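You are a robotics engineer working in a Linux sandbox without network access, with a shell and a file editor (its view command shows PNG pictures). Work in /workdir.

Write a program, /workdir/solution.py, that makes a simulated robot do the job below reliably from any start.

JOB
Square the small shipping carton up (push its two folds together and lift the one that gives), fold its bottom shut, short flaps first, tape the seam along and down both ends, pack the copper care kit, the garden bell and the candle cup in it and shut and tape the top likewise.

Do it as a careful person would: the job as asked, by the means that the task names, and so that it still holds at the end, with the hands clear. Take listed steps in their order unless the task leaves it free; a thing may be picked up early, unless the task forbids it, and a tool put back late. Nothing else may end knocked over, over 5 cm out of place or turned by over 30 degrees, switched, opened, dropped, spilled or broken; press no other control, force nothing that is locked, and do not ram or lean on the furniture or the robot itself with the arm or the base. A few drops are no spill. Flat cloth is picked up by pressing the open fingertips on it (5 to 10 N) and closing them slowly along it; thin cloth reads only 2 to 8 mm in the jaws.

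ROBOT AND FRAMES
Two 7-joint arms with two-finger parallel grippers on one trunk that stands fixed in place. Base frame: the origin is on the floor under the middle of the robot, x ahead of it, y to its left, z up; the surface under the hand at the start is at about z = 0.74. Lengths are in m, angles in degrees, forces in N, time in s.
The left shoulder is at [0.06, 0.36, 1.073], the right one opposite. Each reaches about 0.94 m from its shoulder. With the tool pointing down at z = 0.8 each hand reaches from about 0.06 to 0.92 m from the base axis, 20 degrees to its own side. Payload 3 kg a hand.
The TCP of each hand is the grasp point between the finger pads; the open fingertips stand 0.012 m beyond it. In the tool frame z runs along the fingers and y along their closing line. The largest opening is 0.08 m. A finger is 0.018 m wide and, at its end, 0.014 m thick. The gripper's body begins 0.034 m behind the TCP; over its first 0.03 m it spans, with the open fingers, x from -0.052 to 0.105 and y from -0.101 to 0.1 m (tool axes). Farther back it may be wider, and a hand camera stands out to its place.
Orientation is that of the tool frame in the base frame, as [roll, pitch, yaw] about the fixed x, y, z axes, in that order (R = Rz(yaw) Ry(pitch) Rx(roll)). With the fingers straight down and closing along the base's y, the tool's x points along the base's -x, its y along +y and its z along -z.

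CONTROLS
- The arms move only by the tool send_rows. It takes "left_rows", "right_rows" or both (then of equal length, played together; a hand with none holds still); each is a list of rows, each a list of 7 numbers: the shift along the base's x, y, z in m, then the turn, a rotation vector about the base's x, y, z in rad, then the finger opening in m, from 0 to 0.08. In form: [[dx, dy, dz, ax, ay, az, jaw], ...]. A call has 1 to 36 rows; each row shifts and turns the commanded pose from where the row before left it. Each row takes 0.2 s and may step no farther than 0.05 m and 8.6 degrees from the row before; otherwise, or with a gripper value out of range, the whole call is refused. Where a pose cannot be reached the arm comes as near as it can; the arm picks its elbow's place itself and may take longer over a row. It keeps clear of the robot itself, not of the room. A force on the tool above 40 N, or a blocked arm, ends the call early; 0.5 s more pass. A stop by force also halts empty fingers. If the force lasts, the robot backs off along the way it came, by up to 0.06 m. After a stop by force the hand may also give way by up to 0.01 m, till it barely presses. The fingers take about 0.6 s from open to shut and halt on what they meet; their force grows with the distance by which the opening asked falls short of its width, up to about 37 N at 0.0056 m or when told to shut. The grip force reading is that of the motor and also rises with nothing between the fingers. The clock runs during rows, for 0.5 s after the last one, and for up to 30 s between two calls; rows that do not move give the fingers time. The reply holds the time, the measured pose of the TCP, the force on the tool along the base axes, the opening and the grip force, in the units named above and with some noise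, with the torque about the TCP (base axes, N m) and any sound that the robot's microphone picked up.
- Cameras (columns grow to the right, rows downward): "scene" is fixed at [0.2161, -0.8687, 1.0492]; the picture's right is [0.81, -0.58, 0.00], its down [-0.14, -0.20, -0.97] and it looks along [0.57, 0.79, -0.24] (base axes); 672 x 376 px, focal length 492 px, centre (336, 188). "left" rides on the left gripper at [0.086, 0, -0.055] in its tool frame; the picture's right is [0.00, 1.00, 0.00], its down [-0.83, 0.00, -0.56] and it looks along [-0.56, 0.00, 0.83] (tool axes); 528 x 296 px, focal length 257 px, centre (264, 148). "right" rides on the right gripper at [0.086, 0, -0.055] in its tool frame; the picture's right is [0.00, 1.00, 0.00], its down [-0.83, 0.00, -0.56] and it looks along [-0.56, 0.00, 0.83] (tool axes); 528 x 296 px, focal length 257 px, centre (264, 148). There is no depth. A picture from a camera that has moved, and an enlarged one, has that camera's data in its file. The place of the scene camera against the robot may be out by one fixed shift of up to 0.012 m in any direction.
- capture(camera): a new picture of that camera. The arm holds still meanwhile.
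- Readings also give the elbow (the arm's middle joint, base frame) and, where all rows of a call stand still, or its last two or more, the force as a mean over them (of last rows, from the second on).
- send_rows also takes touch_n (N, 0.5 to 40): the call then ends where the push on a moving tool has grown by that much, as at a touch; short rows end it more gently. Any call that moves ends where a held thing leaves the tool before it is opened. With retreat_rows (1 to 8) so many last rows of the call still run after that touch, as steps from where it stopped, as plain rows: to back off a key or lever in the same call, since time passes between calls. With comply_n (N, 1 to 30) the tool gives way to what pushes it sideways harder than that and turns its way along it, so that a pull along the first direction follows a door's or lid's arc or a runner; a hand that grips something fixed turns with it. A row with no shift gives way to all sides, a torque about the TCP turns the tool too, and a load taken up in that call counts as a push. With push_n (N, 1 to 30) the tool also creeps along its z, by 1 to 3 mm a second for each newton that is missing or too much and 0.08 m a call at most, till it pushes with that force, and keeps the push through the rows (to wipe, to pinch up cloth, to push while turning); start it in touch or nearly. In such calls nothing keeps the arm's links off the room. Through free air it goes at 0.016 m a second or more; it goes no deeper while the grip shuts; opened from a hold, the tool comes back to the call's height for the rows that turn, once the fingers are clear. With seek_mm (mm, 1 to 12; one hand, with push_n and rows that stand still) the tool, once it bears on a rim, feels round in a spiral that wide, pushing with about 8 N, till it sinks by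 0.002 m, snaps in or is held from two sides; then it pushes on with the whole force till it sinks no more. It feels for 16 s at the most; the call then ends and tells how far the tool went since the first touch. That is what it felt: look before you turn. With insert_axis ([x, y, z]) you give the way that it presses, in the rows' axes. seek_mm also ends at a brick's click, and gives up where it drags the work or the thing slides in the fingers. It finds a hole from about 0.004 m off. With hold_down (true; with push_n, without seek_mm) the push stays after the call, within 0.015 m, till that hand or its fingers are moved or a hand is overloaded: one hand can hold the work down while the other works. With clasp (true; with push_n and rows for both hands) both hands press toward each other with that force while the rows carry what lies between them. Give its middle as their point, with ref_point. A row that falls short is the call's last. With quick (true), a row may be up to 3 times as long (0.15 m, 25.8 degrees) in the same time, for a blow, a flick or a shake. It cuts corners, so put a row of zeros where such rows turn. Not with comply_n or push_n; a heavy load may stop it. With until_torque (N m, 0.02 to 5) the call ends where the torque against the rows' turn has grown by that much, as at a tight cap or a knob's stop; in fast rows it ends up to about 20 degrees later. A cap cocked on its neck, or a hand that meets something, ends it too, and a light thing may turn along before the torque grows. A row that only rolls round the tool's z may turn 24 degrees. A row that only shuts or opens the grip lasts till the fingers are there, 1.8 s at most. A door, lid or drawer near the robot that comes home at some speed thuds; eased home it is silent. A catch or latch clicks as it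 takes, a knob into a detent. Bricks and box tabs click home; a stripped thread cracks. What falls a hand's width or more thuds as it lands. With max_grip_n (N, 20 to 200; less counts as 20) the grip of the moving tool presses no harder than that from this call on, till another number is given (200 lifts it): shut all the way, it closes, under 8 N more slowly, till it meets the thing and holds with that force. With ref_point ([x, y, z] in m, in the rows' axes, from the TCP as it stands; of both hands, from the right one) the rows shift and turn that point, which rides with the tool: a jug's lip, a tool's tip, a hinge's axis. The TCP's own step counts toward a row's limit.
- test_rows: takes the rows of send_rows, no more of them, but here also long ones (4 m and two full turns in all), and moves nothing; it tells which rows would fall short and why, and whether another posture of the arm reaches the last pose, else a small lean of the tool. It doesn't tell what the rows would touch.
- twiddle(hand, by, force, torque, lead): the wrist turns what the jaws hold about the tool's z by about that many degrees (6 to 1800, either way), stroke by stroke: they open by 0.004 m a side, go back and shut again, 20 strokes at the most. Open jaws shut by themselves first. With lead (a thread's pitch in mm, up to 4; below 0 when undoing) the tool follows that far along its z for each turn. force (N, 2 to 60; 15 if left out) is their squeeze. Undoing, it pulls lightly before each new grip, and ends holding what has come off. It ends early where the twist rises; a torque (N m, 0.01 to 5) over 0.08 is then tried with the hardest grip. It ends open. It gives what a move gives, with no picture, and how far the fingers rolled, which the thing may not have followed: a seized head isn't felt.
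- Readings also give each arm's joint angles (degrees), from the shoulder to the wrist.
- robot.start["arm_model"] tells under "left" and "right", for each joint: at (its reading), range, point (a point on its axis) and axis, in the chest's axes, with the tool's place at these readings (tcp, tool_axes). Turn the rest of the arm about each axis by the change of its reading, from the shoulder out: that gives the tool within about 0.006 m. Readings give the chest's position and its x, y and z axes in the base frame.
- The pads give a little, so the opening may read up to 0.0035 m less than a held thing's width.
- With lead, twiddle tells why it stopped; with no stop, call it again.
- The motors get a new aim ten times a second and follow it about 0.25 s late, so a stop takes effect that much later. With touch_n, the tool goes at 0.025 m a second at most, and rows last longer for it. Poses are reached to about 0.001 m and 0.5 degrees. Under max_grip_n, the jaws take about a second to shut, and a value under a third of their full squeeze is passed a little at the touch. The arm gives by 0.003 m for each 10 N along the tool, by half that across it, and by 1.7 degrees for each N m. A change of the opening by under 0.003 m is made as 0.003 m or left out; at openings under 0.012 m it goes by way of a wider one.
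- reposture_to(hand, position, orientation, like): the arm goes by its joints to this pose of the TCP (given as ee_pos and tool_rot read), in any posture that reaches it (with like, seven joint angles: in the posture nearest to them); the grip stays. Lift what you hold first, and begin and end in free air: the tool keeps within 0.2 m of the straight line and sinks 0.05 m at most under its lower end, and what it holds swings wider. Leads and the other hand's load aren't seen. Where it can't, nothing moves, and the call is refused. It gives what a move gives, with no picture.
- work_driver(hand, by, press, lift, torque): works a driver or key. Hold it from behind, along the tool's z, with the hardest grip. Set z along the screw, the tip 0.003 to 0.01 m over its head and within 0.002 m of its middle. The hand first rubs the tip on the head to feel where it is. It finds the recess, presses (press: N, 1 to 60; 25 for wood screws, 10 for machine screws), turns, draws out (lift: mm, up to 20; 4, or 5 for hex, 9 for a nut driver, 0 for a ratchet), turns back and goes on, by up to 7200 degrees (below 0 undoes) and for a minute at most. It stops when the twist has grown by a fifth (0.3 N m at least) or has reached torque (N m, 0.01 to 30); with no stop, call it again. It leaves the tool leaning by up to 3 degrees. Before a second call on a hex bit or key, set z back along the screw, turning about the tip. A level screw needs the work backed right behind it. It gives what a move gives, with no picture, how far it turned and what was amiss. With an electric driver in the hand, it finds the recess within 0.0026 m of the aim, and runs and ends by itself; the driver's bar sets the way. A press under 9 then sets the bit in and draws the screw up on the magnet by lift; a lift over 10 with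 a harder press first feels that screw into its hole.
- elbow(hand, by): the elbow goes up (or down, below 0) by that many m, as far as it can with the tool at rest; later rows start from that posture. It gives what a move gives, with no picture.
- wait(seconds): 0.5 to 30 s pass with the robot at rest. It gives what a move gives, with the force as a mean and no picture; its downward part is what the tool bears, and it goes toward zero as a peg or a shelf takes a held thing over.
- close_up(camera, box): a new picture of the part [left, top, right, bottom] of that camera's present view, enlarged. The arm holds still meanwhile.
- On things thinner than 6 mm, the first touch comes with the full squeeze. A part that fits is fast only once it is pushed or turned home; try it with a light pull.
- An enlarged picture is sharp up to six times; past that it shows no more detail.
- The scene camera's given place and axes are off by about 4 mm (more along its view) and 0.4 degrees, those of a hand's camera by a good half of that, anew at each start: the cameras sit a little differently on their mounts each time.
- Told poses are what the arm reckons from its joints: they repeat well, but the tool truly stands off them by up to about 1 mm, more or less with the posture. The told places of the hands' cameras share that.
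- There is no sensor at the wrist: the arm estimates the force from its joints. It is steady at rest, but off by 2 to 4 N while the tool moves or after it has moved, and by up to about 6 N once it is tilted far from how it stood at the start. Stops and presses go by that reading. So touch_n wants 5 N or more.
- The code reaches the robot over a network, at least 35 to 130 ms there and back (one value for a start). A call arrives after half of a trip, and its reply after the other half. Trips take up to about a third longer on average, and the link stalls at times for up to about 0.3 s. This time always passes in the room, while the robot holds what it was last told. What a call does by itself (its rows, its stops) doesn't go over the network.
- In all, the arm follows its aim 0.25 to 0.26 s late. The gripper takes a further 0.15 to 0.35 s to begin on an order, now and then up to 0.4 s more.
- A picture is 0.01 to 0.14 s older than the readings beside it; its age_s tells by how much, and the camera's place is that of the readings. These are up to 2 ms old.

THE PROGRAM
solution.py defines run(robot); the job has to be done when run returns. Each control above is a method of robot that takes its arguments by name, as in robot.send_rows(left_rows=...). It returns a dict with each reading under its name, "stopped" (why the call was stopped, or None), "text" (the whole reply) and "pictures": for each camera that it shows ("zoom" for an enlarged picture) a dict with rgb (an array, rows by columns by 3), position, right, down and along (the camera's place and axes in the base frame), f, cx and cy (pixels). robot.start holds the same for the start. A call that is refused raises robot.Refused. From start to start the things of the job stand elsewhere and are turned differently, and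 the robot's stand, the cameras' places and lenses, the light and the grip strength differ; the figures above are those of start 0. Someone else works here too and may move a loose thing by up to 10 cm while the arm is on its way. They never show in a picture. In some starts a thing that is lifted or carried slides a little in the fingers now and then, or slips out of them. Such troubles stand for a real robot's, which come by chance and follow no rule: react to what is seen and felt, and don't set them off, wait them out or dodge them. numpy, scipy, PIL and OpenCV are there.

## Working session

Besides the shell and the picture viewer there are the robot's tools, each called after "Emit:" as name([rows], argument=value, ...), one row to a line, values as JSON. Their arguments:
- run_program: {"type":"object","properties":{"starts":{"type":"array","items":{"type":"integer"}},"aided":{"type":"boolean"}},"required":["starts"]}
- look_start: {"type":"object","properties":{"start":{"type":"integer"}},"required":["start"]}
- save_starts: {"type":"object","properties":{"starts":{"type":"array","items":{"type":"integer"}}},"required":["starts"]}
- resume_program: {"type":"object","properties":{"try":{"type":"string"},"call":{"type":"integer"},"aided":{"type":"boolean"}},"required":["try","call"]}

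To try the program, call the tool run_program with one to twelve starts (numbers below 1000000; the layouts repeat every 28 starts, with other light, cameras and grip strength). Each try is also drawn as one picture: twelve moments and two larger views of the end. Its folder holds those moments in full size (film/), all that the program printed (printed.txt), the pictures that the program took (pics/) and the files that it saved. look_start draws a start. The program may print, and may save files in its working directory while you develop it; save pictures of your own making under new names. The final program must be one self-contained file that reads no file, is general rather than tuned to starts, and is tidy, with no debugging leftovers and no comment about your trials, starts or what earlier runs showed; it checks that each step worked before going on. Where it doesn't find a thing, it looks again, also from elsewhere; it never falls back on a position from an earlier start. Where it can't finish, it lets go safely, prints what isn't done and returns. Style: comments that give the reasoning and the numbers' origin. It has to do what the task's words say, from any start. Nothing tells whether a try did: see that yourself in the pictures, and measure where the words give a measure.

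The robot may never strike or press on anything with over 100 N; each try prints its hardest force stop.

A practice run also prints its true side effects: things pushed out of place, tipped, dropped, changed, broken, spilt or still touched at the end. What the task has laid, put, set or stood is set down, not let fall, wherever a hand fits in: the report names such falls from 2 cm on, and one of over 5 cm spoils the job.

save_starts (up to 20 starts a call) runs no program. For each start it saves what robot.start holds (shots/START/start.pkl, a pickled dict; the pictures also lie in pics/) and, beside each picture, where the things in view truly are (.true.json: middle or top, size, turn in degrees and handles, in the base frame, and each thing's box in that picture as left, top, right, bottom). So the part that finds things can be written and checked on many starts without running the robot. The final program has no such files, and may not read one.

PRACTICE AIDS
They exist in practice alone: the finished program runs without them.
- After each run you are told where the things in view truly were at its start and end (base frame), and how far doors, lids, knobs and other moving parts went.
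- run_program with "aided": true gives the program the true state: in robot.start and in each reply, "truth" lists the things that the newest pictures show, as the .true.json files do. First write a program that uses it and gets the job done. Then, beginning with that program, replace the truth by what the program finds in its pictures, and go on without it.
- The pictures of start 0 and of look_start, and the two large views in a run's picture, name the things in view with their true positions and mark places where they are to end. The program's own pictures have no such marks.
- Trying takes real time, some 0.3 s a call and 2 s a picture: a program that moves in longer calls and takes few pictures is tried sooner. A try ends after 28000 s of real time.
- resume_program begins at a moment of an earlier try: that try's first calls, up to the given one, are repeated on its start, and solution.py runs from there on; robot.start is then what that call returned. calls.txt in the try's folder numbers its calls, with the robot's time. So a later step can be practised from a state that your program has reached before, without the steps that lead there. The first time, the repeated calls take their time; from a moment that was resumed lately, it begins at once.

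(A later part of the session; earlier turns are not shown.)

```bash
cd /workdir && cat src/e_2_job.py
```

```text
# ---------------------------------------------------------------------------------------
# The job
# ---------------------------------------------------------------------------------------
class Job:
    """Each step raises Trouble if a check fails, and can be begun again after recover()."""

    def __init__(self, robot):
        self.arms = Arms(robot)
        self.eyes = Eyes(robot, self.arms)
        self.left_edge = None   # of the table (y)
        self.box = None         # as last seen
        self.gun_home = None    # where the gun lay when it was taken, until it is back there
        self.goods = {}         # those that are still on the table
        self.held = {}          # by hand: the name of what it holds, and the pose it took it in
        self.squaring_y = WORK[1]
        self.calibrated = False

    def steps(self):
        return [
            ("find the things", self.survey),
            ("move the goods aside", self.park_goods),
            ("square the carton up", self.square_up),
            ("stand it up", self.stand_up),
            ("fold the bottom's short flaps", self.fold_short_flaps),
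            ("fold the bottom's long flaps", self.fold_long_flaps),
            ("tape the bottom", self.seal),
            ("turn the box over", self.turn_over),
            ("spread the top's long flaps", self.spread_long_flaps),
            ("pack the care kit", lambda: self.pack("kit")),
            ("pack the bell", lambda: self.pack("bell")),
            ("pack the cup", lambda: self.pack("cup")),
            ("raise the top's long flaps", self.raise_long_flaps),
            ("fold the top's short flaps", self.fold_short_flaps),
            ("fold the top's long flaps", self.fold_long_flaps),
            ("tape the top", self.seal),
            ("put the tape gun back", self.tidy_gun),
        ]

    def attempt(self, name, step):
        """Returns whether the step could be done. If not, the hands are left clear."""
        for tries in range(8):
            try:
                if self.holds("left") or self.holds("right"):
                    raise Trouble("a hand is not empty")
                if tries and self.box is not None:
                    self.look_at_box()
                step()
                return True
            except (Trouble, ValueError, cv2.error) as trouble:      # the last two: a useless picture
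                print(f"Trying to {name}: {trouble}")
                self.recover()
        return False

    def recover(self):
        """Put back what the hands hold and bring them to rest, as far as that goes."""
        actions = [(self.back_off, "right"), (self.back_off, "left")]
        for hand in HANDS:
            actions += [(self.put_back, hand), (self.rest, hand), (self.take_resting_posture, hand)]
        for action, hand in actions:
            for _ in range(2):
                try:
                    action(hand)
                    break
                except Trouble as trouble:
                    print(f"Getting clear: {trouble}")

    def holds(self, hand):
        """The gun's handle, the thinnest thing that is carried, reads 22 mm."""
        if not 0.015 < self.arms.gap(hand) < 0.065:
            self.held.pop(hand, None)
        return hand in self.held

    def put_back(self, hand):
        if self.holds(hand):
            name, (p, R, _) = self.held[hand]
            if name == "gun":
                return self.put_gun_back()
            self.rise_and_fly(**{hand: Pose(at_height(p, 1.0), R)})
            self.set_down(hand, Pose(p, R))

    def back_off(self, hand):
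        arms = self.arms
        p, R, jaw = arms.pose(hand)
        if not self.holds(hand):
            if jaw < 0.045:
                arms.grip(hand, 0.05)
            p = p - 0.025 * at_height(R[:, 2], 0)      # fingers that point at a wall leave it
        arms.move(speed=0.1, **{hand: [Pose(p), raised(hand, Pose(p, R), OVER_ALL)]})

    # ----- helpers ---------------------------------------------------------------------
    def rise_and_fly(self, height=OVER_ALL, **goals):
        """First straight up, then to the goals. A hand that holds something stays shut."""
        ways = {}
        for hand, goal in goals.items():
            jaw = None if self.holds(hand) else OPEN
            ways[hand] = [raised(hand, self.arms.aim[hand], height), goal._replace(jaw=jaw)]
        self.arms.fly(**ways)

    def rest(self, *hands):
        hands = hands or HANDS
        self.rise_and_fly(**{hand: REST[hand] for hand in hands})
        for hand in hands:
            self.take_resting_posture(hand)

    def take_resting_posture(self, hand):
        """The elbow drifts with every move. An arm that has got stuck at a joint's end comes
        home this way too, if it is clear of the things."""
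        if not self.holds(hand) and self.arms.pose(hand).p[2] > OVER_ALL - 0.03:
            self.arms.take_posture(hand, REST[hand], REST_JOINTS[hand])

    def both(self, pose_of, steps, speed, touch=None):
        """Move the hands in mirror image through pose_of(hand, *step) for each step."""
        ways = {hand: [pose_of(hand, *step) for step in steps] for hand in HANDS}
        return self.arms.move(speed=speed, turn=25, touch=touch, **ways)

    def approach(self, pose_of, steps):
        """Fly both hands to the box, and make sure that it is still there."""
        self.arms.fly(**{hand: [pose_of(hand, *step) for step in steps] for hand in HANDS})
        self.confirm_box()

    # ----- looking ---------------------------------------------------------------------
    def confirm_box(self):
        if self.eyes.has_moved(self.eyes.shoot(*HANDS), self.box):
            raise Trouble("the carton is not where it was")

    def search(self, find, *hands, height=OVER_ALL):
        """Look from one lookout after the other until find(views) succeeds."""
        for index in range(len(LOOKOUTS["left"])):
            self.rise_and_fly(height, **{hand: LOOKOUTS[hand][index] for hand in hands})
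            try:
                return find(self.eyes.shoot(*hands))
            except Trouble as trouble:
                last = trouble
        raise last

    def look_at_box(self, expected=None):
        """From the resting poses, or else from the lookouts. The carton should be as
        expected, but may still be as it was."""
        def find(views):
            if expected is None and self.box.is_flat:
                return self.eyes.find_flat(views)
            return self.eyes.find_box(views, [self.box] if expected is None else [expected, self.box])

        try:
            self.box = find(self.eyes.shoot(*HANDS))
        except Trouble:
            self.box = self.search(find, *HANDS)
            self.rest()
        return self.box

    def survey(self):
        def find_flat(views):
            self.left_edge = self.left_edge or self.eyes.find_left_edge(views[0])
            return self.eyes.find_flat(views)

        self.box = self.search(find_flat, *HANDS, height=0)
        gun = self.search(self.eyes.find_gun, "right")
        self.look_at_goods(SIZE)
        # While squaring, the right camera is low and reaches 0.385 m to the right of the
        # lower long wall's middle; it has to stay clear of the gun's roll.
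        self.squaring_y = max(WORK[1] - 0.01, gun.place(ROLL_AT)[1] + ROLL_RADIUS + 0.385)

    def look_at_goods(self, names):
        missing = list(names)

        def find(views):
            for name in list(missing):
                try:
                    seen, known = self.eyes.find_good(name, views, self.box), self.goods.get(name)
                except Trouble:
                    continue
                # From afar, standing and tipped can look alike; the last close look knew better.
                unmoved = known and np.linalg.norm(seen.centre - known.centre) < 0.01
                if not (unmoved and seen.tipped != known.tipped):
                    self.goods[name] = seen
                missing.remove(name)
            if missing:
                raise Trouble(f"the {missing[0]} is not in sight")

        self.search(find, "left")

    # ----- goods -----------------------------------------------------------------------
    def obstacles(self, name):
        others = [good for good in self.goods.values() if good.name != name]
        if self.box.is_flat:
            return others
        with_spread_flaps = 0.23, 2 * (HALF_SHORT + FLAP), 0.19
        return others + [Obstacle(self.box.centre, self.box.yaw, with_spread_flaps, False)]

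    def packing_grasp(self, good):
        """The pose in which a good can be taken for packing as it stands, or None."""
        how = packing(good)
        for pose, _, _ in grasps("left", good, how.ahead, how.up, [how.lean], self.obstacles(good.name)):
            if strain("left", pose) < 0.9:
                return pose
        return None

    def strip_start(self):
        """Turning the box over, the left camera comes down to 26 mm over the table up to
        0.245 m to the left of the box's middle. The goods wait beyond that."""
        return max(self.squaring_y, WORK[1]) + 0.255

    def is_parked(self, good):
        in_strip = footprint(good)[:, 1].min() > self.strip_start() - 0.008
        return in_strip and self.packing_grasp(good) is not None

    def parking_places(self, good):
        """Free places in the strip, the best first."""
        half = good.size[0] / 2
        first = self.strip_start() + half
        rated = []
        for x in SLOTS.values():
            for y in np.arange(first, max(self.left_edge - half - 0.015, first) + 0.001, 0.015):
                place = good._replace(centre=vec(x, y, TABLE), yaw=-90.0)
                room = room_around(place, self.obstacles(good.name))
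                if room > 0.025 and self.packing_grasp(place):
                    cost = abs(x - SLOTS[good.name]) + 0.5 * abs(y - first - 0.02) + 10 * (0.05 - room)
                    rated.append((cost, place))
        return [place for _, place in sorted(rated, key=lambda entry: entry[0])]

    def nearer_places(self, good):
        """Free places beside the carton that the left hand reaches well, the nearest first."""
        flat = Obstacle(self.box.centre, self.box.yaw, (0.38, 0.27, 0.02), False)
        obstacles = self.obstacles(good.name) + [flat]
        places = [good._replace(centre=vec(x, y, TABLE), yaw=-90.0)
                  for x in np.arange(0.6, 0.79, 0.02) for y in np.arange(0.0, self.left_edge - 0.06, 0.02)]
        free = [place for place in places if room_around(place, obstacles) > 0.03 and
                np.linalg.norm(outward("left", place.centre)) < NEAR - 0.01]
        return sorted(free, key=lambda place: np.linalg.norm(place.centre - good.centre))[:20]

    def take(self, hand, good, grasp):
        """Close a hand on a good, after a look from above and one from beside it."""
        arms = self.arms
        arms.fly(**{hand: Pose(grasp.p + 0.1 * EZ, grasp.R, OPEN)})
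        seen = self.goods[good.name] = self.eyes.find_good(good.name, self.eyes.shoot(hand), self.box)
        turn = 0.0 if good.round else wrap(seen.yaw - good.yaw, 180)
        if np.linalg.norm(seen.centre - good.centre) > 0.02 or abs(turn) > 15 or seen.tipped != good.tipped:
            raise Trouble(f"the {good.name} does not lie as it was seen")
        grasp = Pose(seen.centre + rot(EZ, turn) @ (grasp.p - good.centre), rot(EZ, turn) @ grasp.R)
        arms.move(speed=0.1, **{hand: Pose(grasp.p + 0.05 * EZ, grasp.R)})
        if arms.move(touch=12, **{hand: grasp}):
            raise Trouble(f"a finger came down on the {good.name}")
        if self.eyes.shoot(hand)[0].share(seen.shape(), GOOD_COLOUR[good.name]) < 0.5:
            raise Trouble(f"the {good.name} is not between the fingers")
        arms.grip(hand, 0.0)
        self.held[hand] = good.name, grasp
        if not self.holds(hand):
            raise Trouble(f"the fingers missed the {good.name}")

    def set_down(self, hand, goal, jaw=OPEN):
        """Lower a hand's load and let go. If it has slid in the fingers, it lands early."""
        self.arms.move(speed=0.07, **{hand: Pose(goal.p + 0.025 * EZ, goal.R)})
        self.arms.move(touch=7, **{hand: Pose(goal.p + 0.0005 * EZ)})
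        self.arms.grip(hand, jaw)
        self.held.pop(hand, None)

    def transfer(self, hand, good, places):
        """Bring a good to one of the places. Returns whether there was a way to."""
        arms = self.arms
        for grasp, goal in islice(transfers(hand, good, places, self.obstacles(good.name)), 40):
            # 0.07 m lifts its foot over the other goods.
            way = [Pose(p + up * EZ, R) for (p, R, _), heights in
                   ((grasp, (0.1, 0, 0.07)), (goal, (0.07, 0, 0.1))) for up in heights]
            if arms.can_fly(hand, way):
                self.take(hand, good, grasp)
                arms.move(speed=0.08, **{hand: arms.shifted(hand, 0.07 * EZ)})
                arms.fly(speed=0.15, **{hand: way[3]})
                self.set_down(hand, goal)
                return True
        return False

    def drag(self, hand, good):
        """Press on a good and draw it 7 cm nearer. Returns whether there was a way to."""
        out = azimuth(outward(hand, good.centre))
        for swerve in (0, 30, -30, 60, -60):
            goal = good._replace(centre=good.centre - 0.07 * heading(out + swerve))
            # The arm gives by 3 mm for 10 N.
            stations = (good, 0.08), (good, 0.012), (good, -0.0025), (goal, -0.0025), (goal, 0.08)
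            way = [tip_pose(place.centre + (good.size[2] + up) * EZ, leaning(out, 45), 0.01, TIP_FAR_SIDE)
                   for place, up in stations]
            if room_around(goal, self.obstacles(good.name)) > 0.015 and self.arms.can_fly(hand, way):
                self.arms.fly(**{hand: way[:2]})
                self.arms.move(speed=0.02, **{hand: way[2:4]})
                self.arms.move(speed=0.1, **{hand: way[4]})
                return True
        return False

    def park(self, waiting):
        """Make one move toward parking these goods, by the first means that works."""
        far = [good for good in waiting if np.linalg.norm(outward("left", good.centre)) > NEAR]
        between_slots = [good for good in self.goods.values()
                         if min(abs(good.centre[0] - x) for x in SLOTS.values()) > 0.012]
        if (any(self.transfer("left", good, self.parking_places(good)) for good in waiting) or
                any(self.transfer("left", good, self.nearer_places(good)) for good in far)):
            return
        if far:
            self.rise_and_fly(left=LEFT_ASIDE)
            if any(self.transfer("right", good, self.nearer_places(good)) for good in far):
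                return self.rest("right")
        # Only the kit is flat enough to be dragged without tipping.
        for hand in HANDS:
            if any(self.drag(hand, good) for good in far if good.name == "kit"):
                return self.rest(hand)
< truncated lines 306-526 >
...se(t, out=0.062, jaw=None):
                now = box._replace(centre=box.centre + t * (place - box.centre), yaw=box.yaw + t * turn)
                angle = lean + min(1.0, 3 * t) * (last - lean)
                p = now.point(0, -HALF_SHORT + out * sin(angle), out * cos(angle))
                return Pose(p, rot(now.along, -angle) @ leaning(now.yaw + 180), jaw)

            arms.fly(right=pose(0, 0.122, 0.05))
            self.confirm_box()
            arms.move(right=pose(0), speed=0.08)
            if not 0.001 < arms.grip("right", 0.0) < 0.01:
                raise Trouble("the fingers missed the long flap")
            self.box = box._replace(yaw=box.yaw + turn / 2)       # should it stop on the way
            arms.move(right=[pose(t) for t in np.arange(1, 7) / 6], speed=0.1, turn=25)
            arms.grip("right", 0.04)
            arms.move(right=pose(1, 0.122))
            self.rest("right")
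            self.look_at_box(box._replace(centre=place, yaw=yaw, flaps=(*box.flaps[:3], last)))
        raise Trouble("the box does not follow its flap")

    # ----- flaps -----------------------------------------------------------------------
    def fold_short_flaps(self):
        """With the seam along y, each hand pushes a short flap in and down with one finger
        and then draws it toward its wall. Bent to 160 degrees it springs back to about level."""
        def pose(hand, inside, up):
            # `inside`: the pad of the inner finger from the wall. The hands are moved a
            # little away from their cameras, which must clear the near long flap.
            along = SIDE[hand] * (HALF_LONG - BOARD / 2 - inside + OPEN / 2)
            point = self.box.point(along, 0.012, up - BOARD)
            return tip_pose(point, leaning(self.box.yaw + 90), OPEN, TIP_MIDDLE)

        self.swivel(90)
        for hold in (5, 15, 25):
            self.approach(pose, [(-0.035, 0.13)])
            self.both(pose, [(-0.035, 0.055)], 0.1)
            self.both(pose, [(0, 0.055), (0.02, 0.04), (0.02, 0), (0.019, -0.036)], 0.06)
            self.both(pose, [(0.011, -0.036)], 0.03)
            self.arms.wait(hold)
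            self.both(pose, [(0.02, -0.036), (0.02, 0.0), (0.01, 0.06), (0.0, 0.13)], 0.06)
            self.rest()
            box = self.look_at_box(self.box._replace(flaps=(95.0, 95.0, *self.box.flaps[2:])))
            # Under 87 degrees they would catch the long flaps.
            if min(box.flaps[:2]) > 60 and min(self.eyes.short_flap_angles(self.eyes.views, box)) > 87:
                return
        raise Trouble("the short flaps do not stay down")

    def at_long_flap(self, hand, inside, up, lean=45):
        """With the seam along x: both fingertips of a hand `inside` the long wall on its
        side and `up` from the hinge, the hand leaning in from outside."""
        point = self.box.point(0, SIDE[hand] * (FLAP - inside), up)
        return tip_pose(point, leaning(self.box.yaw + 90 * SIDE[hand], -lean), 0.06)

    def with_long_flaps(self, angle):
        return self.box._replace(flaps=(*self.box.flaps[:2], angle, angle))

    def spread_long_flaps(self):
        """Bend the long flaps out to 120 degrees; they stay at about 60, out of the hand's way."""
        def pose(hand, inside, up):
            return self.at_long_flap(hand, inside, up, 25)

        self.approach(pose, [(0, 0.13)])
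        self.both(pose, [(0.013, 0.087), (0.026, 0.054)], 0.1)
        self.both(pose, [(-0.02, 0.052), (-0.045, 0.03), (-0.053, 0.002), (-0.046, -0.026)], 0.08)
        self.both(pose, [(-0.05, 0.002), (-0.04, 0.037), (-0.02, 0.062), (-0.02, 0.12)], 0.1)
        self.rest()
        if max(self.look_at_box(self.with_long_flaps(-60.0)).flaps[2:]) > -45:
            raise Trouble("the long flaps do not stay spread")

    def raise_long_flaps(self):
        """Push the spread flaps 43 degrees past upright. They spring back to lean in a little,
        into the short flaps' way, so they are then nudged out to 20 degrees."""
        pose = self.at_long_flap
        self.rest()
        if min(self.look_at_box().flaps[2:]) < -25:
            self.approach(pose, [(-0.1, 0.12)])
            self.both(pose, [(-0.1, 0.03, 50), (-0.085, 0.005, 60)], 0.15)
            self.both(pose, [(-0.05, 0.012, 60), (-0.03, 0.03, 60), (-0.005, 0.05, 50),
                             (0.025, 0.04), (0.029, 0.037)], 0.08)
            self.both(pose, [(0.01, 0.05), (-0.03, 0.06), (-0.04, 0.11, 35)], 0.1)
            self.box = self.with_long_flaps(7.0)
        self.approach(pose, [(0.008, 0.12, 25)])
        self.both(pose, [(0.021, 0.087, 25), (0.034, 0.054, 25), (-0.003, 0.054, 25)], 0.08)
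        self.both(pose, [(0.025, 0.06, 25), (0.008, 0.13, 25)], 0.08)
        self.rest()
        if not all(-25 < angle < 1 for angle in self.look_at_box(self.with_long_flaps(-8.0)).flaps[2:]):
            raise Trouble("the long flaps do not stand up")

    def fold_long_flaps(self):
        """Fold both long flaps flat at once, so that the light box does not tip. After
        10 s they spring back to about 45 degrees, where one hand can cover both."""
        pose = self.at_long_flap
        if self.box.flaps[3] < 25:
            self.swivel(0)
        self.approach(pose, [(-0.06, 0.12)])
        self.both(pose, [(-0.045, 0.05)], 0.1)
        if self.both(pose, [(-0.005, 0.05), (0.025, 0.04), (0.045, 0.02)], 0.05, touch=15):
            raise Trouble("something is in the long flaps' way")
        self.both(pose, [(0.05, 0.003), (0.05, 0.0)], 0.025)
        self.arms.wait(10)
        self.both(pose, [(0.045, 0.025), (0.01, 0.05), (-0.03, 0.09)], 0.06)
        self.rest()
        if min(self.look_at_box(self.with_long_flaps(45.0)).flaps[2:]) < 33:
            raise Trouble("the long flaps spring back too far")

    # ----- tape ------------------------------------------------------------------------
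    def seal(self):
        box = self.box
        if self.tape_on_top(box) and self.is_sealed():      # when the step is begun again
            return
        # The far wall is near the end of the right arm's reach.
        if box.centre[0] > WORK[0] + 0.008 or np.linalg.norm(box.centre - WORK) > 0.03 or abs(box.yaw) > 6:
            low = box.hinge - 0.04
            self.turn_between_hands(box.centre, box.yaw + 90, HALF_SHORT + BOARD / 2, WORK,
                                    [(0, 35, low + rise) for rise in (0, 0.012, 0.012, 0.001)])
            self.look_at_box()
        self.hold_seam()
        self.take_gun()
        self.tape()
        self.put_gun_back()
        self.rest()
        self.look_at_box(self.box)
        if not self.is_sealed():
            raise Trouble("the strip does not reach from wall to wall")

    def is_sealed(self):
        """Each hand looks at one end. To get behind the far wall, the right one turns its
        camera outward and looks back between its fingers."""
        box = self.box
        for hand, end, pose in (("left", -1, view_pose(box.point(-0.08, 0, 0), -10, 45, 0.34)),
                                ("right", 1, Pose(box.point(0.13, -0.02, 0.09), leaning(box.yaw, 22)))):
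            self.arms.fly(**{hand: [Pose(pose.p + 0.05 * EZ, pose.R), pose]})
            taped = self.eyes.is_taped(*self.eyes.shoot(hand), box, end)
            self.rest(hand)
            if not taped:
                return False
        return True

    def hold_seam(self):
        """The left hand holds both long flaps down near their near end, a finger on each."""
        def pose(up, jaw):
            return tip_pose(self.box.point(-0.08, 0, up), leaning(self.box.yaw + 180, -30), jaw)

        self.arms.fly(left=pose(0.1, OPEN))
        self.confirm_box()
        self.arms.move(left=[pose(0.03, OPEN), pose(0.012, 0.07)], speed=0.05)
        self.arms.move(left=[pose(0.003, 0.06), pose(-0.008, 0.06)], speed=0.012)
        self.box = self.with_long_flaps(90.0)
        self.confirm_box()

    def box_and_hand(self):
        """What the right hand must avoid while the left one holds the seam."""
        return Obstacle(self.box.centre, self.box.yaw, (0.26, 0.18, 0.4), False)

    def first_free(self, ways):
        """The first of the ways that the right hand can go, or None."""
        for way in ways:
            if (min(clearance(pose, [self.box_and_hand()]) for pose in way) > 0.003 and
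                    self.arms.can_fly("right", way)):
                return way
        return None

    def topple(self, gun):
        """Lay a gun that stands on edge flat. Returns whether there was a way to."""
        way = self.first_free(topplings(gun))
        if way:
            self.arms.fly(right=way[:2])
            self.arms.move(right=way[2], speed=0.05)
            self.arms.move(right=way[3])
        return bool(way)

    def draw_out(self, gun):
        """Slide the gun into the clearing. Returns whether there was a way to."""
        arms = self.arms
        way = self.first_free(drawings(gun, self.box_and_hand()))
        if way:
            arms.fly(right=way[:2])
            if arms.move(right=way[2], touch=12):
                raise Trouble("a finger came down on the gun")
            arms.grip("right", 0.0)
            arms.move(right=way[3:-1], speed=0.08, turn=25)
            arms.grip("right", OPEN)
            arms.move(right=way[-1])
        return bool(way)

    def ready_gun(self):
        """The gun as it lies ready to be taken. If it has slipped out of the fingers, it may
        have to be drawn out or laid flat first. Turned farther left than 45 degrees, its
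        nose would sweep past the box."""
        for _ in range(5):
            gun = self.search(self.eyes.find_gun, "right")
            way = [gun_grasp(gun, 0.1), gun_grasp(gun, 0)]
            if gun.lies_flat and -100 < gun.yaw < 45 and self.first_free([way]):
                return gun
            self.gun_home = self.gun_home or gun
            if not (self.topple(gun) or self.draw_out(gun)):
                break
        raise Trouble("the gun does not lie where it can be taken")

    def take_gun(self):
        arms = self.arms
        arms.fly(right=gun_grasp(self.ready_gun(), 0.1))
        gun = self.eyes.find_gun(self.eyes.shoot("right"))
        if not gun.lies_flat:
            raise Trouble("the gun does not lie as it was seen")
        arms.move(right=[gun_grasp(gun, 0.1), gun_grasp(gun, 0.04)], speed=0.12)
        if arms.move(right=gun_grasp(gun, 0), touch=12):
            raise Trouble("a finger came down on the gun")
        arms.grip("right", 0.0)
        if not 0.018 < arms.gap("right") < 0.026 or np.abs(self.eyes.find_slide()[:2]).max() > 0.008:
            raise Trouble("the fingers missed the gun's handle")
        self.held["right"] = "gun", gun_grasp(gun, 0)
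        self.gun_home = self.gun_home or gun
        way = gun_way(gun, GUN_GRIP, 0.05)
        arms.move(right=way[0], speed=0.06)
        arms.fly(right=way[1:])

    def put_gun_back(self):
        arms, home = self.arms, self.gun_home
        try:
            grip, clearance = slid_grip(self.eyes.find_slide()), 0.05
        except Trouble:
            grip, clearance = slid_grip((0.05, 0, 0)), 0.12       # somewhere along the handle
        goal = Pose(home.place(grip.p), home.R @ grip.R)
        arms.fly(right=gun_way(home, grip, clearance)[::-1])
        self.set_down("right", goal, 0.05)
        arms.move(right=Pose(goal.p + 0.15 * EZ))
        gun = self.search(self.eyes.find_gun, "right")
        off = np.linalg.norm(gun.place(ROLL_AT) - home.place(ROLL_AT))
        # Half of what counts as displaced.
        if gun.lies_flat and off < 0.025 and abs(wrap(gun.yaw - home.yaw)) < 15:
            self.gun_home = None

    def tidy_gun(self):
        """Needed only if the gun has slipped or slid on its way back."""
        if self.gun_home:
            self.take_gun()
            self.put_gun_back()
            self.rest("right")
        if self.gun_home:
            raise Trouble("the gun does not lie where it lay")

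    def tape(self):
        """Run the roller up the far wall, along the seam and down the near wall."""
        roller = Roller(self.arms, self.eyes, self.box)
        roller.come_beside()
        self.arms.heard = ""
        try:
            self.tape_far_wall(roller)
            self.tape_seam(roller)
            self.tape_near_wall(roller)
        finally:
            roller.leave()

    @staticmethod
    def tape_far_wall(roller):
        """The roller meets the wall at 0.126 m, and the gun gives by 2 mm for each newton.
        The tape sticks from 4 N on, which is about all that a weak grip can bring. So the
        gun leans over the box as far as its side plate allows, and its weight helps."""
        roller.roll((0.134, -0.051, 8), speed=0.1)
        if roller.follow_slide():
            roller.roll((0.134, -0.051, 8))
        roller.roll((0.111, -0.051, 5), speed=0.03)
        # The push has to keep growing, for jaws that were prised open do not spring back.
        roller.roll((0.098, -0.004, 8), speed=0.05)
        # The roller is lifted over the edge, where it would catch; the tape bridges the gap.
        roller.roll((0.108, 0.006, 8), (0.108, 0.016, 4))
        roller.follow_slide()

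    def tape_seam(self, roller):
        arms, box = self.arms, self.box
        roller.roll((0.102, 0.015))
        if not roller.press((0.1, 0.006), EZ):
            raise Trouble("the roller does not bear on the flaps as it should")
        if "snap" in arms.heard:
            raise Trouble("the tape has torn at the far edge")
        roller.roll((0.02, 0.006))
        # The tape now holds the far half, and the left hand moves out of the gun's lane.
        beside = leaning(box.yaw + 90, -40)
        arms.move(left=arms.shifted("left", vec(-0.03, 0, 0.05)))
        arms.fly(left=[arms.shifted("left", 0.1 * EY), tip_pose(box.point(0.02, 0.06, 0.035), beside, 0.06)])
        arms.move(left=tip_pose(box.point(0.02, 0.06, 0.008), beside), speed=0.05)
        arms.move(left=tip_pose(box.point(0.02, 0.06, -0.0075), beside), speed=0.012)
        if roller.follow_slide():
            roller.roll((0.01, 0.006))
        roller.roll((-0.108, 0.006))

    def tape_near_wall(self, roller):
        # Round the edge the gun swings until it points at the wall, clear of the edge.
        roller.roll((-0.122, 0.007, 15), (-0.131, 0.0, 35), (-0.132, -0.01, 60), (-0.131, -0.016, 82))
        roller.follow_slide()
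        roller.press((-0.118, -0.016, 82), -self.box.along)
        roller.roll((-0.117, -0.046, 82))
        # Backing off pulls the tape over the blade.
        roller.roll((-0.135, -0.046, 70), (-0.15, -0.046, 45), (-0.2, -0.046, 25), speed=0.08)


def run(robot):
    job = Job(robot)
    steps = job.steps()
    for index, (name, step) in enumerate(steps):
        if not job.attempt(name, step):
            print("Not done: " + ", ".join(name for name, _ in steps[index:]) + ".")
            return
    print("The goods are packed and the carton is taped at both ends.")
```

```bash
cd /workdir && sed -n 300,530p src/e_2_job.py
```

```text
            if any(self.transfer("right", good, self.nearer_places(good)) for good in far):
                return self.rest("right")
        # Only the kit is flat enough to be dragged without tipping.
        for hand in HANDS:
            if any(self.drag(hand, good) for good in far if good.name == "kit"):
                return self.rest(hand)
        if not any(self.transfer("left", good, self.parking_places(good)) for good in between_slots):
            raise Trouble("there is no way to move the goods aside")

    def park_goods(self):
        for _ in range(9):
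            self.look_at_goods(self.goods)
            waiting = [good for good in self.goods.values() if not self.is_parked(good)]
            if not waiting:
                return
            self.park(sorted(waiting, key=lambda good: -good.size[2]))
        raise Trouble("the goods are still in the way")

    def make_room(self, good):
        """Park the goods anew. From one that has come to lie close to it, the box is first
        drawn away by 0.15 m, which lets the hand's bar in between."""
        if not any(transfers("left", good, self.parking_places(good), self.obstacles(good.name))):
            self.swivel(0, WORK - 0.15 * EY)
        self.park_goods()
        self.rest()

    def in_box(self, how, height):
        box = self.box
        return Pose(box.centre + how.across * box.across + height * EZ, leaning(box.yaw - 90, how.box_lean))

    def is_packed(self, name):
        self.arms.fly(left=self.in_box(PACKING["kit"], 0.26))
        return self.eyes.is_in_box(name, *self.eyes.shoot("left"), self.box)

    def pack(self, name):
        try:
            self.look_at_goods([name])
        except Trouble:
            if not self.is_packed(name):       # as it would be, had it slipped out over the box
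                raise
        else:
            self.put_in_box(name)
            if not self.is_packed(name):
                raise Trouble(f"the {name} is not seen in the box")
        del self.goods[name]

    def put_in_box(self, name):
        arms = self.arms
        if self.packing_grasp(self.goods[name]) is None:
            self.make_room(self.goods[name])
        self.swivel(0)
        good = self.goods[name]
        how, grasp = packing(good), self.packing_grasp(good)
        if grasp is None:
            raise Trouble(f"there is no room to take the {name}")
        self.take("left", good, grasp)
        above = self.in_box(how, 0.26)
        arms.move(left=Pose(at_height(arms.aim["left"].p, above.p[2])), speed=0.1)
        arms.fly(left=above, speed=0.15)
        self.confirm_box()
        self.set_down("left", self.in_box(how, how.height), 0.07)
        arms.move(left=above, speed=0.1)

    # ----- the flat carton -------------------------------------------------------------
    def slide_flat(self):
        """Slide the carton under the open right fingers to where it is squared."""
        arms = self.arms
        goal = vec(WORK[0], self.squaring_y - 0.075, TABLE)
        for _ in range(6):
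            self.rise_and_fly(0.9, right=view_pose(self.box.centre, 0, 22, 0.42))
            flat = self.box = self.eyes.find_flat(self.eyes.shoot("right"))
            turn = wrap(90 - flat.yaw)
            if np.linalg.norm(goal - flat.centre) < 0.012 and abs(turn) < 4:
                return
            turn = np.clip(turn, -60, 60)

            def pose(t, up):
                # The carton only turns with the fingers while it slides, hence the detour.
                p = flat.centre + t * (goal - flat.centre) + 0.04 * sin(180 * t) * EY + up * EZ
                return tip_pose(p, leaning(180 + (t - 0.5) * turn), OPEN, TIP_MIDDLE)

            arms.fly(right=[pose(0, 0.12), pose(0, 0.025)])
            # The carton is 12 mm thick; 5 mm less gives about 12 N.
            arms.move(right=pose(0, 0.007), speed=0.03)
            arms.move(right=[pose(0.5, 0.007), pose(1, 0.007)], speed=0.08, turn=20)
            arms.move(right=pose(1, 0.1))
            self.box = flat._replace(centre=goal, yaw=flat.yaw + turn)
        raise Trouble("the flat carton does not slide into place")

    def calibrate(self):
        """Three views for each camera, from different sides and distances."""
        views = self.eyes.shoot(*HANDS)
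        for hand in HANDS:
            target = self.box.centre + (0.06 * EY if hand == "left" else 0)
            for turn, slant, distance in ((10, 28, 0.30), (-100, 32, 0.36)):
                self.arms.fly(**{hand: view_pose(target, turn * SIDE[hand], slant, distance)})
                views += self.eyes.shoot(hand)
            self.rest(hand)
        self.box = self.eyes.calibrate(views, self.box)
        self.calibrated = True

    def square_up(self):
        if self.box.is_flat:
            self.slide_flat()
            self.rest()
            if self.calibrated:
                self.look_at_box()
            else:
                self.calibrate()
        if abs(self.box.shear) > 15:
            self.push_folds()
        if abs(self.box.shear) > 15:
            raise Trouble("the carton does not stay square")

    def push_folds(self):
        """Push the folds together. The right one gives: it is led up and over in an arc."""
        arms, box = self.arms, self.box
        opened = 90 + box.shear
        middle = box.centre + 0.075 * cos(opened) * box.along       # of the lower long wall

        def tip(hand, out, up, lean=5, edge=TIP_FAR_SIDE):
            R = leaning(box.yaw if hand == "left" else box.yaw + 180, -lean)
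            return tip_pose(middle + SIDE[hand] * out * box.along + up * EZ, R, 0.05, edge)

        def arc(angle, more, rise=0.0):
            """The right fold swings on a short wall, 0.15 m, round the lower wall's edge."""
            radius, angle = 0.15 + more, max(angle, opened + 0.4)
            return tip("right", 0.11 + radius * cos(angle), BOARD + radius * sin(angle) + rise)

        arms.fly(left=tip("left", 0.125, 0.08), right=arc(0, 0.015, 0.07))
        self.confirm_box()
        # The left fold lies on the table, the right one 8 mm higher. 8 mm of squeeze on
        # each side gives the friction that lifts it.
        arms.move(left=tip("left", 0.119, 0.009), right=arc(0, 0.009, 0.007), speed=0.08)
        arms.move(left=tip("left", 0.119, 0.0019), right=arc(0, 0.009), speed=0.012)
        arms.move(left=tip("left", 0.102, 0.0019), right=arc(0, -0.008), speed=0.02)
        lifting = (5.5, -0.008), (10.5, -0.006), (15.5, -0.003), (20.5, -0.001), (30, 0)
        arms.move(left=[tip("left", out, 0.0019) for out in (0.102, 0.102, 0.106, 0.110, 0.114)],
                  right=[arc(*step) for step in lifting], speed=0.04)
        self.box = box._replace(centre=middle - 0.05 * box.along, shear=-45.0)     # should it stop here
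        # The left short wall comes up too; the left hand leans away from it.
        arms.move(left=tip("left", 0.121, 0.0025, 33, TIP_CAMERA_SIDE), speed=0.03)
        raising = (45, -0.001), (60, -0.002), (75, -0.003), (90, -0.006), (97, -0.01)
        arms.move(right=[arc(*step) for step in raising], speed=0.08)
        leaving = (0.15, 0.03, 33), (0.2, 0.12, 33), (0.27, 0.27, 20)
        arms.move(left=[tip("left", *step, TIP_CAMERA_SIDE) for step in leaving], speed=0.1)
        # Folded card springs back by some 40 degrees, so it is held that far past square.
        arms.move(right=[arc(110, -0.006), arc(126, -0.006)], speed=0.1)
        arms.wait(20)
        arms.move(right=[arc(110, -0.003), arc(90, 0), arc(70, 0.02), arc(70, 0.1)], speed=0.12)
        self.rest()
        self.look_at_box(Box("lying", middle + 0.03 * box.along, box.yaw, -5.0))

    # ----- moving the box --------------------------------------------------------------
    def turn_between_hands(self, start, axis, half, goal, steps):
        """Clasp two opposite walls with the open fingertips and roll the box about the
        line between them (azimuth `axis`), carrying the middle of that line from `start`
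        to `goal` and the line itself onto y. Steps are (roll, tilt, height), where tilt
        raises the wrists over the line."""
        def pose(hand, step, gap, rise=0.0):
            roll, tilt, height = steps[step]
            share = np.clip((step % len(steps) - 1) / (len(steps) - 3), 0, 1)
            yaw = axis + share * wrap(90 - axis)
            R = rot(heading(yaw), roll) @ leaning(yaw if hand == "left" else yaw + 180, tilt - 90)
            out = SIDE[hand] * (half + gap + 0.009 * abs(sin(tilt)))
            p = start + share * (goal - start) + out * heading(yaw) + (height + rise) * EZ
            return tip_pose(p, R, 0.05, TIP_MIDDLE)

        squeeze = -0.0035      # about 8 N, which the walls bear
        self.approach(pose, [(0, 0.05, 0.2), (0, 0.03, 0.06)])
        self.both(pose, [(0, 0.015)], 0.1)
        self.both(pose, [(0, squeeze)], 0.02)
        self.both(pose, [(step, squeeze) for step in range(1, len(steps) - 1)], 0.1)
        self.both(pose, [(-1, squeeze)], 0.04)
        self.both(pose, [(-1, 0.015)], 0.03)
        self.both(pose, [(-1, 0.025, 0.05), (-1, 0.06, 0.2)], 0.2)
        self.rest()

    def stand_up(self):
        """Stand the tube on its far end, so that the bottom flaps point up."""
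        box = self.box
        if box.stance == "lying":
            up = 0.10                                   # keeps the hands' bars over the goods
            over_middle = up - (HALF_SHORT + BOARD / 2)
            start = box.centre + over_middle * np.tan(np.radians(box.shear)) * box.along
            # The corners are 0.164 m from the line between the hands.
            heights = ((0, up), (0, 0.14), (22, 0.175), (45, 0.18), (68, 0.175), (90, 0.155), (90, 0.1315))
            self.turn_between_hands(start, box.yaw, HALF_LONG + BOARD / 2, WORK + over_middle * EX,
                                    [(roll - 38, 35, height) for roll, height in heights])
            if self.look_at_box(Box("inverted", WORK, 90.0)).stance == "lying":
                raise Trouble("the tube is still lying")

    def turn_over(self):
        """Roll the box over onto its taped bottom. The hands start tilted up and, being
        upside down by then, end tilted the other way."""
        box = self.box
        steps = [(0, 35, 0.093), (0, 35, 0.13), (20, 25, 0.17), (45, 14, 0.19), (90, 0, 0.2),
                 (135, -14, 0.19), (160, -22, 0.17), (180, -28, 0.13), (180, -28, 0.098)]
        # The box has the same outline either way up; the tape tells which it is.
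        if self.tape_on_top(box._replace(stance="inverted")):
            self.turn_between_hands(box.centre, box.yaw + 90, HALF_SHORT + BOARD / 2, WORK, steps)
        self.look_at_box(Box("upright", WORK, 0.0, -box.shear))
        unturned = self.box._replace(stance="inverted", flaps=(90.0,) * 4)
        if self.tape_on_top(unturned):
            self.box = unturned
            raise Trouble("the box has not turned over")

    def tape_on_top(self, box):
        band = [np.array([box.point(x, y, 0) for x in (-0.1, 0.1) for y in (-0.012, 0.012)])]
        # The shaded inside of the open box is of a like hue, but only in patches.
        return min(view.share(band, "orange") for view in self.eyes.shoot(*HANDS)) > 0.7

    def swivel(self, yaw, place=WORK):
        """Bring the standing box to a place at `yaw` (0 or 90), holding it by the long flap
        on its right or far side."""
        arms = self.arms
        for _ in range(3):
            box = self.box
            turn, lean = wrap(yaw - box.yaw), np.clip(box.flaps[3], -55, 25)
            if abs(turn) < 5 and np.linalg.norm(box.centre - place) < 0.018:
                return

            # The flap stays as the fingers hold it; it is left leaning out, so that the
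            # short flaps can swing past it.
            last = lean if lean < -35 else -6.0

            def pose(t, out=0.062, jaw=None):
                now = box._replace(centre=box.centre + t * (place - box.centre), yaw=box.yaw + t * turn)
                angle = lean + min(1.0, 3 * t) * (last - lean)
                p = now.point(0, -HALF_SHORT + out * sin(angle), out * cos(angle))
                return Pose(p, rot(now.along, -angle) @ leaning(now.yaw + 180), jaw)
```

```bash
cd /workdir && cat src/e_1_plan.py src/e_1b_roller.py
```

```text
# ---------------------------------------------------------------------------------------
# Places, and the planning of grasps
# ---------------------------------------------------------------------------------------
# The box stands here: within both arms' reach, with room to turn it over in front of the
# leaflet, and where the right wrist can follow the tape gun down both of its ends.
WORK = vec(0.68, -0.10, TABLE)
# The hands rest where their cameras see the box from the front left and the front right.
REST = {hand: view_pose(WORK + 0.12 * EZ, -50 * SIDE[hand], 39, 0.5) for hand in HANDS}
REST_JOINTS = {"left": (8, -5, 22, 106, 3, 74, -21), "right": (2, -17, 6, 118, 5, 75, -43)}
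# Views of each hand's half of the table. The later ones are for what the first one misses.
LOOKOUTS = {
    "left": [view_pose(vec(x, y, TABLE), turn, slant, 0.57) for x, y, turn, slant in
             ((0.75, 0.12, 0, 22), (0.82, 0.26, 0, 30), (0.80, -0.02, -25, 30), (0.62, 0.12, -40, 15))],
    "right": [view_pose(vec(x, y, TABLE), turn, slant, 0.55) for x, y, turn, slant in
              ((0.79, -0.48, 0, 27), (0.82, -0.64, -15, 32), (0.80, -0.30, 15, 30), (0.62, -0.48, 30, 15))]}
LEFT_ASIDE = Pose(vec(0.5, 0.48, 1.15), DOWN)      # out of the right arm's way
OVER_ALL = 1.06     # a TCP this high clears the highest flap, 0.26 m over the table

# How the goods are held for packing and where they go. All three are stacked in the 70 mm
# strip that the top's short flaps do not sweep: the kit across the bottom, the bell and
# the cup on it. The hand only fits into the box with its bar along the seam and its camera
# over a long wall, and the leans lift the camera over that wall.
# ahead, up: the TCP from the good's foot; across, height: the TCP in the box.
Packing = namedtuple("Packing", "ahead up lean box_lean across height")
PACKING = {"kit": Packing(0.028, 0.030, 18, 30, -0.030, 0.052),
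           "bell": Packing(0.0, 0.024, 28, 28, -0.033, 0.061),
           "cup": Packing(0.0, 0.038, 6, 6, 0.022, 0.075)}
# The goods wait in a row, with room for a finger between them; by preference in this
# order, which has the tallest one farthest from the left wrist.
SLOTS = {"kit": 0.60, "cup": 0.69, "bell": 0.78}
NEAR = 0.72         # this far from its shoulder a hand still takes things in any direction

Obstacle = namedtuple("Obstacle", "centre yaw size round")


def block_points(low, high):
    axes = [np.linspace(a, b, 2 + int((b - a) / 0.015)) for a, b in zip(low, high)]
    return np.stack(np.meshgrid(*axes), -1).reshape(-1, 3)


# The open hand in its tool frame: fingers, bar, motor and camera.
HAND_POINTS = np.vstack([
    block_points((-0.009, 0.036, -0.034), (0.009, 0.054, 0.012)),
    block_points((-0.009, -0.054, -0.034), (0.009, -0.036, 0.012)),
    block_points((-0.024, -0.101, -0.064), (0.024, 0.101, -0.034)),
    block_points((-0.052, -0.03, -0.1), (-0.03, 0.03, -0.06)),
    block_points((0.074, -0.02, -0.086), (0.113, 0.02, -0.047))])


def distance_to(points, thing):
    """How far points are beside or above a thing on the table (negative: inside it)."""
    local = (points - thing.centre) @ rot(EZ, thing.yaw)
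    if thing.round:
        beside = np.hypot(local[:, 0], local[:, 1]) - thing.size[0] / 2
    else:
        beside = (np.abs(local[:, :2]) - vec(*thing.size[:2]) / 2).max(axis=1)
    return np.maximum(beside, local[:, 2] - thing.size[2])


def clearance(pose, obstacles):
    """The least distance between the open hand and the obstacles or, for all but the
    fingers, the table. The leaflet leans back from x = 0.91, or from behind the good."""
    points = HAND_POINTS @ pose.R.T + pose.p
    body = points[HAND_POINTS[:, 2] < -0.033]
    behind = max(0.91, pose.p[0] + 0.06) + 0.3 * (body[:, 2] - TABLE) - body[:, 0]
    return min([body[:, 2].min() - TABLE, behind.min()] + [distance_to(points, o).min() for o in obstacles])


def outward(hand, p):
    """The level way from a shoulder to a point."""
    return at_height(p - SHOULDER[hand], 0)


def stretch(hand, pose):
    """From the shoulder to the wrist, which is 0.207 m behind the TCP and 0.088 m off the
    tool's axis. The arm model allows 0.715 m."""
    to_shoulder = SHOULDER[hand] - (pose.p - 0.207 * pose.R[:, 2])
    axial = to_shoulder @ pose.R[:, 2]
    return np.hypot(axial, np.linalg.norm(to_shoulder - axial * pose.R[:, 2]) - 0.088)


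def raised(hand, pose, height):
    """The pose lifted to at least this height, and drawn in as far as the arm needs there."""
    pose = Pose(at_height(pose.p, max(pose.p[2], height)), pose.R)
    while stretch(hand, pose) > 0.69:
        pose = pose._replace(p=pose.p + 0.01 * unit(SHOULDER[hand] - pose.p))
    return pose


def strain(hand, pose):
    """0 where an arm reaches a pose with ease, 1 near its limits (from the arm model): its
    length; the ends of the last joint; and the end of the one before it, which lets the
    fingers lean outward by 30 degrees at 0.55 m and by 45 degrees at 0.65 m."""
    twist = SIDE[hand] * swing_twist(hand, pose.R)[1]
    out = outward(hand, pose.p)
    bend = np.degrees(np.arcsin(unit(out) @ pose.R[:, 2])) - 150 * (np.linalg.norm(out) - 0.55)
    return max(0.0, (stretch(hand, pose) - 0.64) / 0.055,
               (twist - 75) / 25, (-190 - twist) / 30, (bend - 20) / 10)


def footprint(thing):
    corners = np.array([(x, y, 0) for x in (-0.5, 0, 0.5) for y in (-0.5, 0, 0.5)]) * thing.size
    return corners @ rot(EZ, thing.yaw).T + thing.centre


def room_around(good, obstacles):
    return min([0.05] + [distance_to(footprint(good), obstacle).min() for obstacle in obstacles])


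def grasps(hand, good, ahead, up, leans, obstacles):
    """Ways to take a good, the best first, as (pose, toward, lean)."""
    rated = []
    for toward in np.arange(-180, 180, 15) if good.round else (good.yaw, good.yaw + 180):
        for lean in leans:
            pose = Pose(good.centre + ahead * heading(toward) + up * EZ, leaning(toward, lean), OPEN)
            room = clearance(pose, obstacles)
            load = max(strain(hand, pose), strain(hand, pose._replace(p=pose.p + 0.1 * EZ)))
            if room > 0.003 and load < 1.4:
                cost = load + max(0.0, 0.02 - room) / 0.01 + abs(lean) / 100
                rated.append((cost + abs(wrap(toward + 90)) / 1000, pose, toward, lean))
    return [entry[1:] for entry in sorted(rated, key=lambda entry: entry[0])]


def transfers(hand, good, places, obstacles):
    """Ways to bring a good to one of the places, the best first, as (grasp, goal).
    A good at the very end of the reach is taken with the tips of the fingers."""
    usual = grasps(hand, good, 0.0, 0.024, (0, 10, 20, 30, 40), obstacles)
    utmost = grasps(hand, good, 0.016 - good.size[0] / 2, packing(good).up, (45,), obstacles)
    for grasp, toward, lean in usual[:8] + utmost[:3]:
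        turns = (0, -30, 30, -60, 60, -90, 90) if good.round else (wrap(-90 - toward), wrap(90 - toward))
        for place in places:
            for turn in sorted(turns, key=abs):
                p = place.centre + rot(EZ, turn) @ (grasp.p - good.centre)
                goal = Pose(p, leaning(toward + turn, lean))
                if strain(hand, goal) < 0.9 and clearance(goal, obstacles) > 0.008:
                    yield grasp, goal
                    break


def packing(good):
    """A cup that lies on its side has to be held lower, by its widest part."""
    how = PACKING[good.name]
    lower = 0.012 if good.tipped and good.name == "cup" else 0.0
    return how._replace(up=how.up - lower, height=how.height - lower)


# ---------------------------------------------------------------------------------------
# Guiding the tape gun
# ---------------------------------------------------------------------------------------
CLEARING = vec(0.75, -0.54, TABLE)     # with its roll here, it is within reach and clear of the box


def gun_grasp(gun, up):
    return Pose(gun.place(GUN_GRIP.p) + up * EZ, gun.R @ GUN_GRIP.R, 0.05)


def gun_way(gun, grip, clearance):
    """The hand's poses from over a lying gun to where it hangs nose down to the right of
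    the box. It is carried there level and then tilted. Its nose (0.187 m from the fingers)
    stays `clearance` over the table, so it cannot fall far."""
    stations = [(gun.place(GUN_GRIP.p), gun.yaw, 0)]
    stations += [(vec(0.67, -0.52, 0), -70 - 20 * tilt / 90, tilt) for tilt in range(0, 91, 15)]
    way = []
    for place, yaw, tilt in stations:
        R = rot(EZ, yaw) @ rot(EY, tilt)
        p = at_height(place, TABLE + clearance + 0.187 * sin(tilt) + GUN_HEIGHT * cos(tilt))
        way.append(Pose(p + R @ (grip.p - GUN_GRIP.p), R @ grip.R))
    return way


def topplings(gun):
    """Ways to push a gun that stands on edge over onto its side plate. The face of the
    roll has to rise as it tips, so the fingers rise too. The roll lands 0.12 m away, which
    must be in the clearing."""
    foot = at_height(gun.place(ROLL_AT), TABLE)
    if gun.lies_flat or np.linalg.norm(foot - 0.12 * gun.R[:, 2] - CLEARING) > 0.15:
        return []
    stations = (0.065, 0.22), (0.065, 0.057), (-0.025, 0.115), (-0.025, 0.22)
    return [[tip_pose(foot + out * gun.R[:, 2] + up * EZ, leaning(gun.yaw - 90 * side, lean * side),
                      0.02, TIP_MIDDLE) for out, up in stations]
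            for lean in (35, 15, -5) for side in (1, -1)]


def drawings(gun, box):
    """Ways to slide the gun by its handle into the clearing, first those that turn its
    nose farthest to the front."""
    foot = at_height(gun.place(ROLL_AT), TABLE)
    size = 0.18, 0.12, 0.06 if gun.lies_flat else 0.16      # of the roll and roller together
    head = Obstacle(foot + 0.03 * heading(gun.yaw), gun.yaw, size, False)
    rated = []
    for p in gun.place(0.03 * EX), gun.place(-0.03 * EX):
        handle = Obstacle(at_height(p, TABLE), gun.yaw, None, False)
        for grasp, _, _ in grasps("right", handle, 0, p[2] - TABLE, (0, 20, -20), [box, head]):
            twist = swing_twist("right", grasp.R)[1] - TWIST_MIDDLE["right"]
            for turn in np.clip(-gun.yaw, -140 - twist, 140 - twist) * vec(1, 0.5, 0):
                way = [Pose(foot + t * (CLEARING - foot) + rot(EZ, t * turn) @ (p - foot) + up * EZ,
                            rot(EZ, t * turn) @ grasp.R)
                       for t, up in ((0, 0.15), (0, 0.04), *((t / 4, 0) for t in range(5)), (1, 0.15))]
                rated.append((abs(gun.yaw + turn), way))
    return [way for _, way in sorted(rated, key=lambda entry: entry[0])]


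class Roller:
    """Moves the gun in the right hand by its roller. A place is (along, up, nose): the
    roller's axle over the seam, in the box's directions and from the top of the shut
    flaps, with the gun pointing down but its nose `nose` degrees ahead of its handle."""

    def __init__(self, arms, eyes, box):
        self.arms, self.eyes, self.box = arms, eyes, box
        self.slide = np.zeros(3)
        self.sunk = 0.0                      # how much shorter the gun has felt than it is
        self.place = 0.134, -0.051, 8        # 8 mm off the far wall, at the strip's foot

    def pose(self, along, up, nose=0.0):
        box, grip = self.box, slid_grip(self.slide)
        forward = sin(nose) * box.along - cos(nose) * EZ
        R = np.column_stack([forward, np.cross(-box.across, forward), -box.across])
        axle = box.point(along, 0, BOARD + up) + self.sunk * forward
        return Pose(axle + R @ (grip.p - ROLLER_AT), R @ grip.R)

    def come_beside(self):
        """Over the far wall the arm would be stretched too far, so the gun comes from the side."""
        p, R, _ = self.pose(*self.place)
        self.arms.fly(right=Pose(p - vec(0.01, 0.14, 0), R))
        self.follow_slide()

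    def roll(self, *places, speed=0.03):
        self.place = places[-1]
        self.arms.move(right=[self.pose(*place) for place in places], speed=speed, turn=20)

    def press(self, place, normal):
        """Set the roller with 9 N on a face of the box, which with the arm gives by 0.4 mm
        for each newton. Returns whether that force was reached."""
        free = self.arms.force("right")
        for _ in range(4):
            self.roll(place, speed=0.015)
            missing = 9 - (self.arms.force("right") - free) @ normal
            if abs(missing) < 3:
                return True
            self.sunk += missing / 2500
        return False

    def follow_slide(self):
        """Look whether the gun has slid in the jaws, and allow for it from now on: 4 degrees
        would put the tape 12 mm off the seam. Changes within the camera's error are left out.
        Returns whether there was a change."""
        seen = self.eyes.find_slide()
        if (np.abs(seen) > (0.018, 0.012, 11)).any():
            raise Trouble("the gun has slid too far in the fingers")
        changed = np.abs(seen - self.slide) > (0.009, 0.0025, 1.3)
        if changed[0]:
            self.sunk = 0.0
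        # A shift across the handle and a turn look much alike, so they go together.
        self.slide = np.where([changed[0], changed[1:].any(), changed[1:].any()], seen, self.slide)
        return changed.any()

    def leave(self):
        """Off the box and away to the right, which cuts the tape while the box is still held."""
        along, up = self.place[:2]
        away = 0.03 * EZ if abs(along) < 0.11 and up > 0 else 0.02 * np.sign(along) * self.box.along
        p = self.arms.pose("right").p
        self.arms.move(right=[Pose(p + away), Pose(p + away - vec(0.01, 0.17, 0))], speed=0.1)
```

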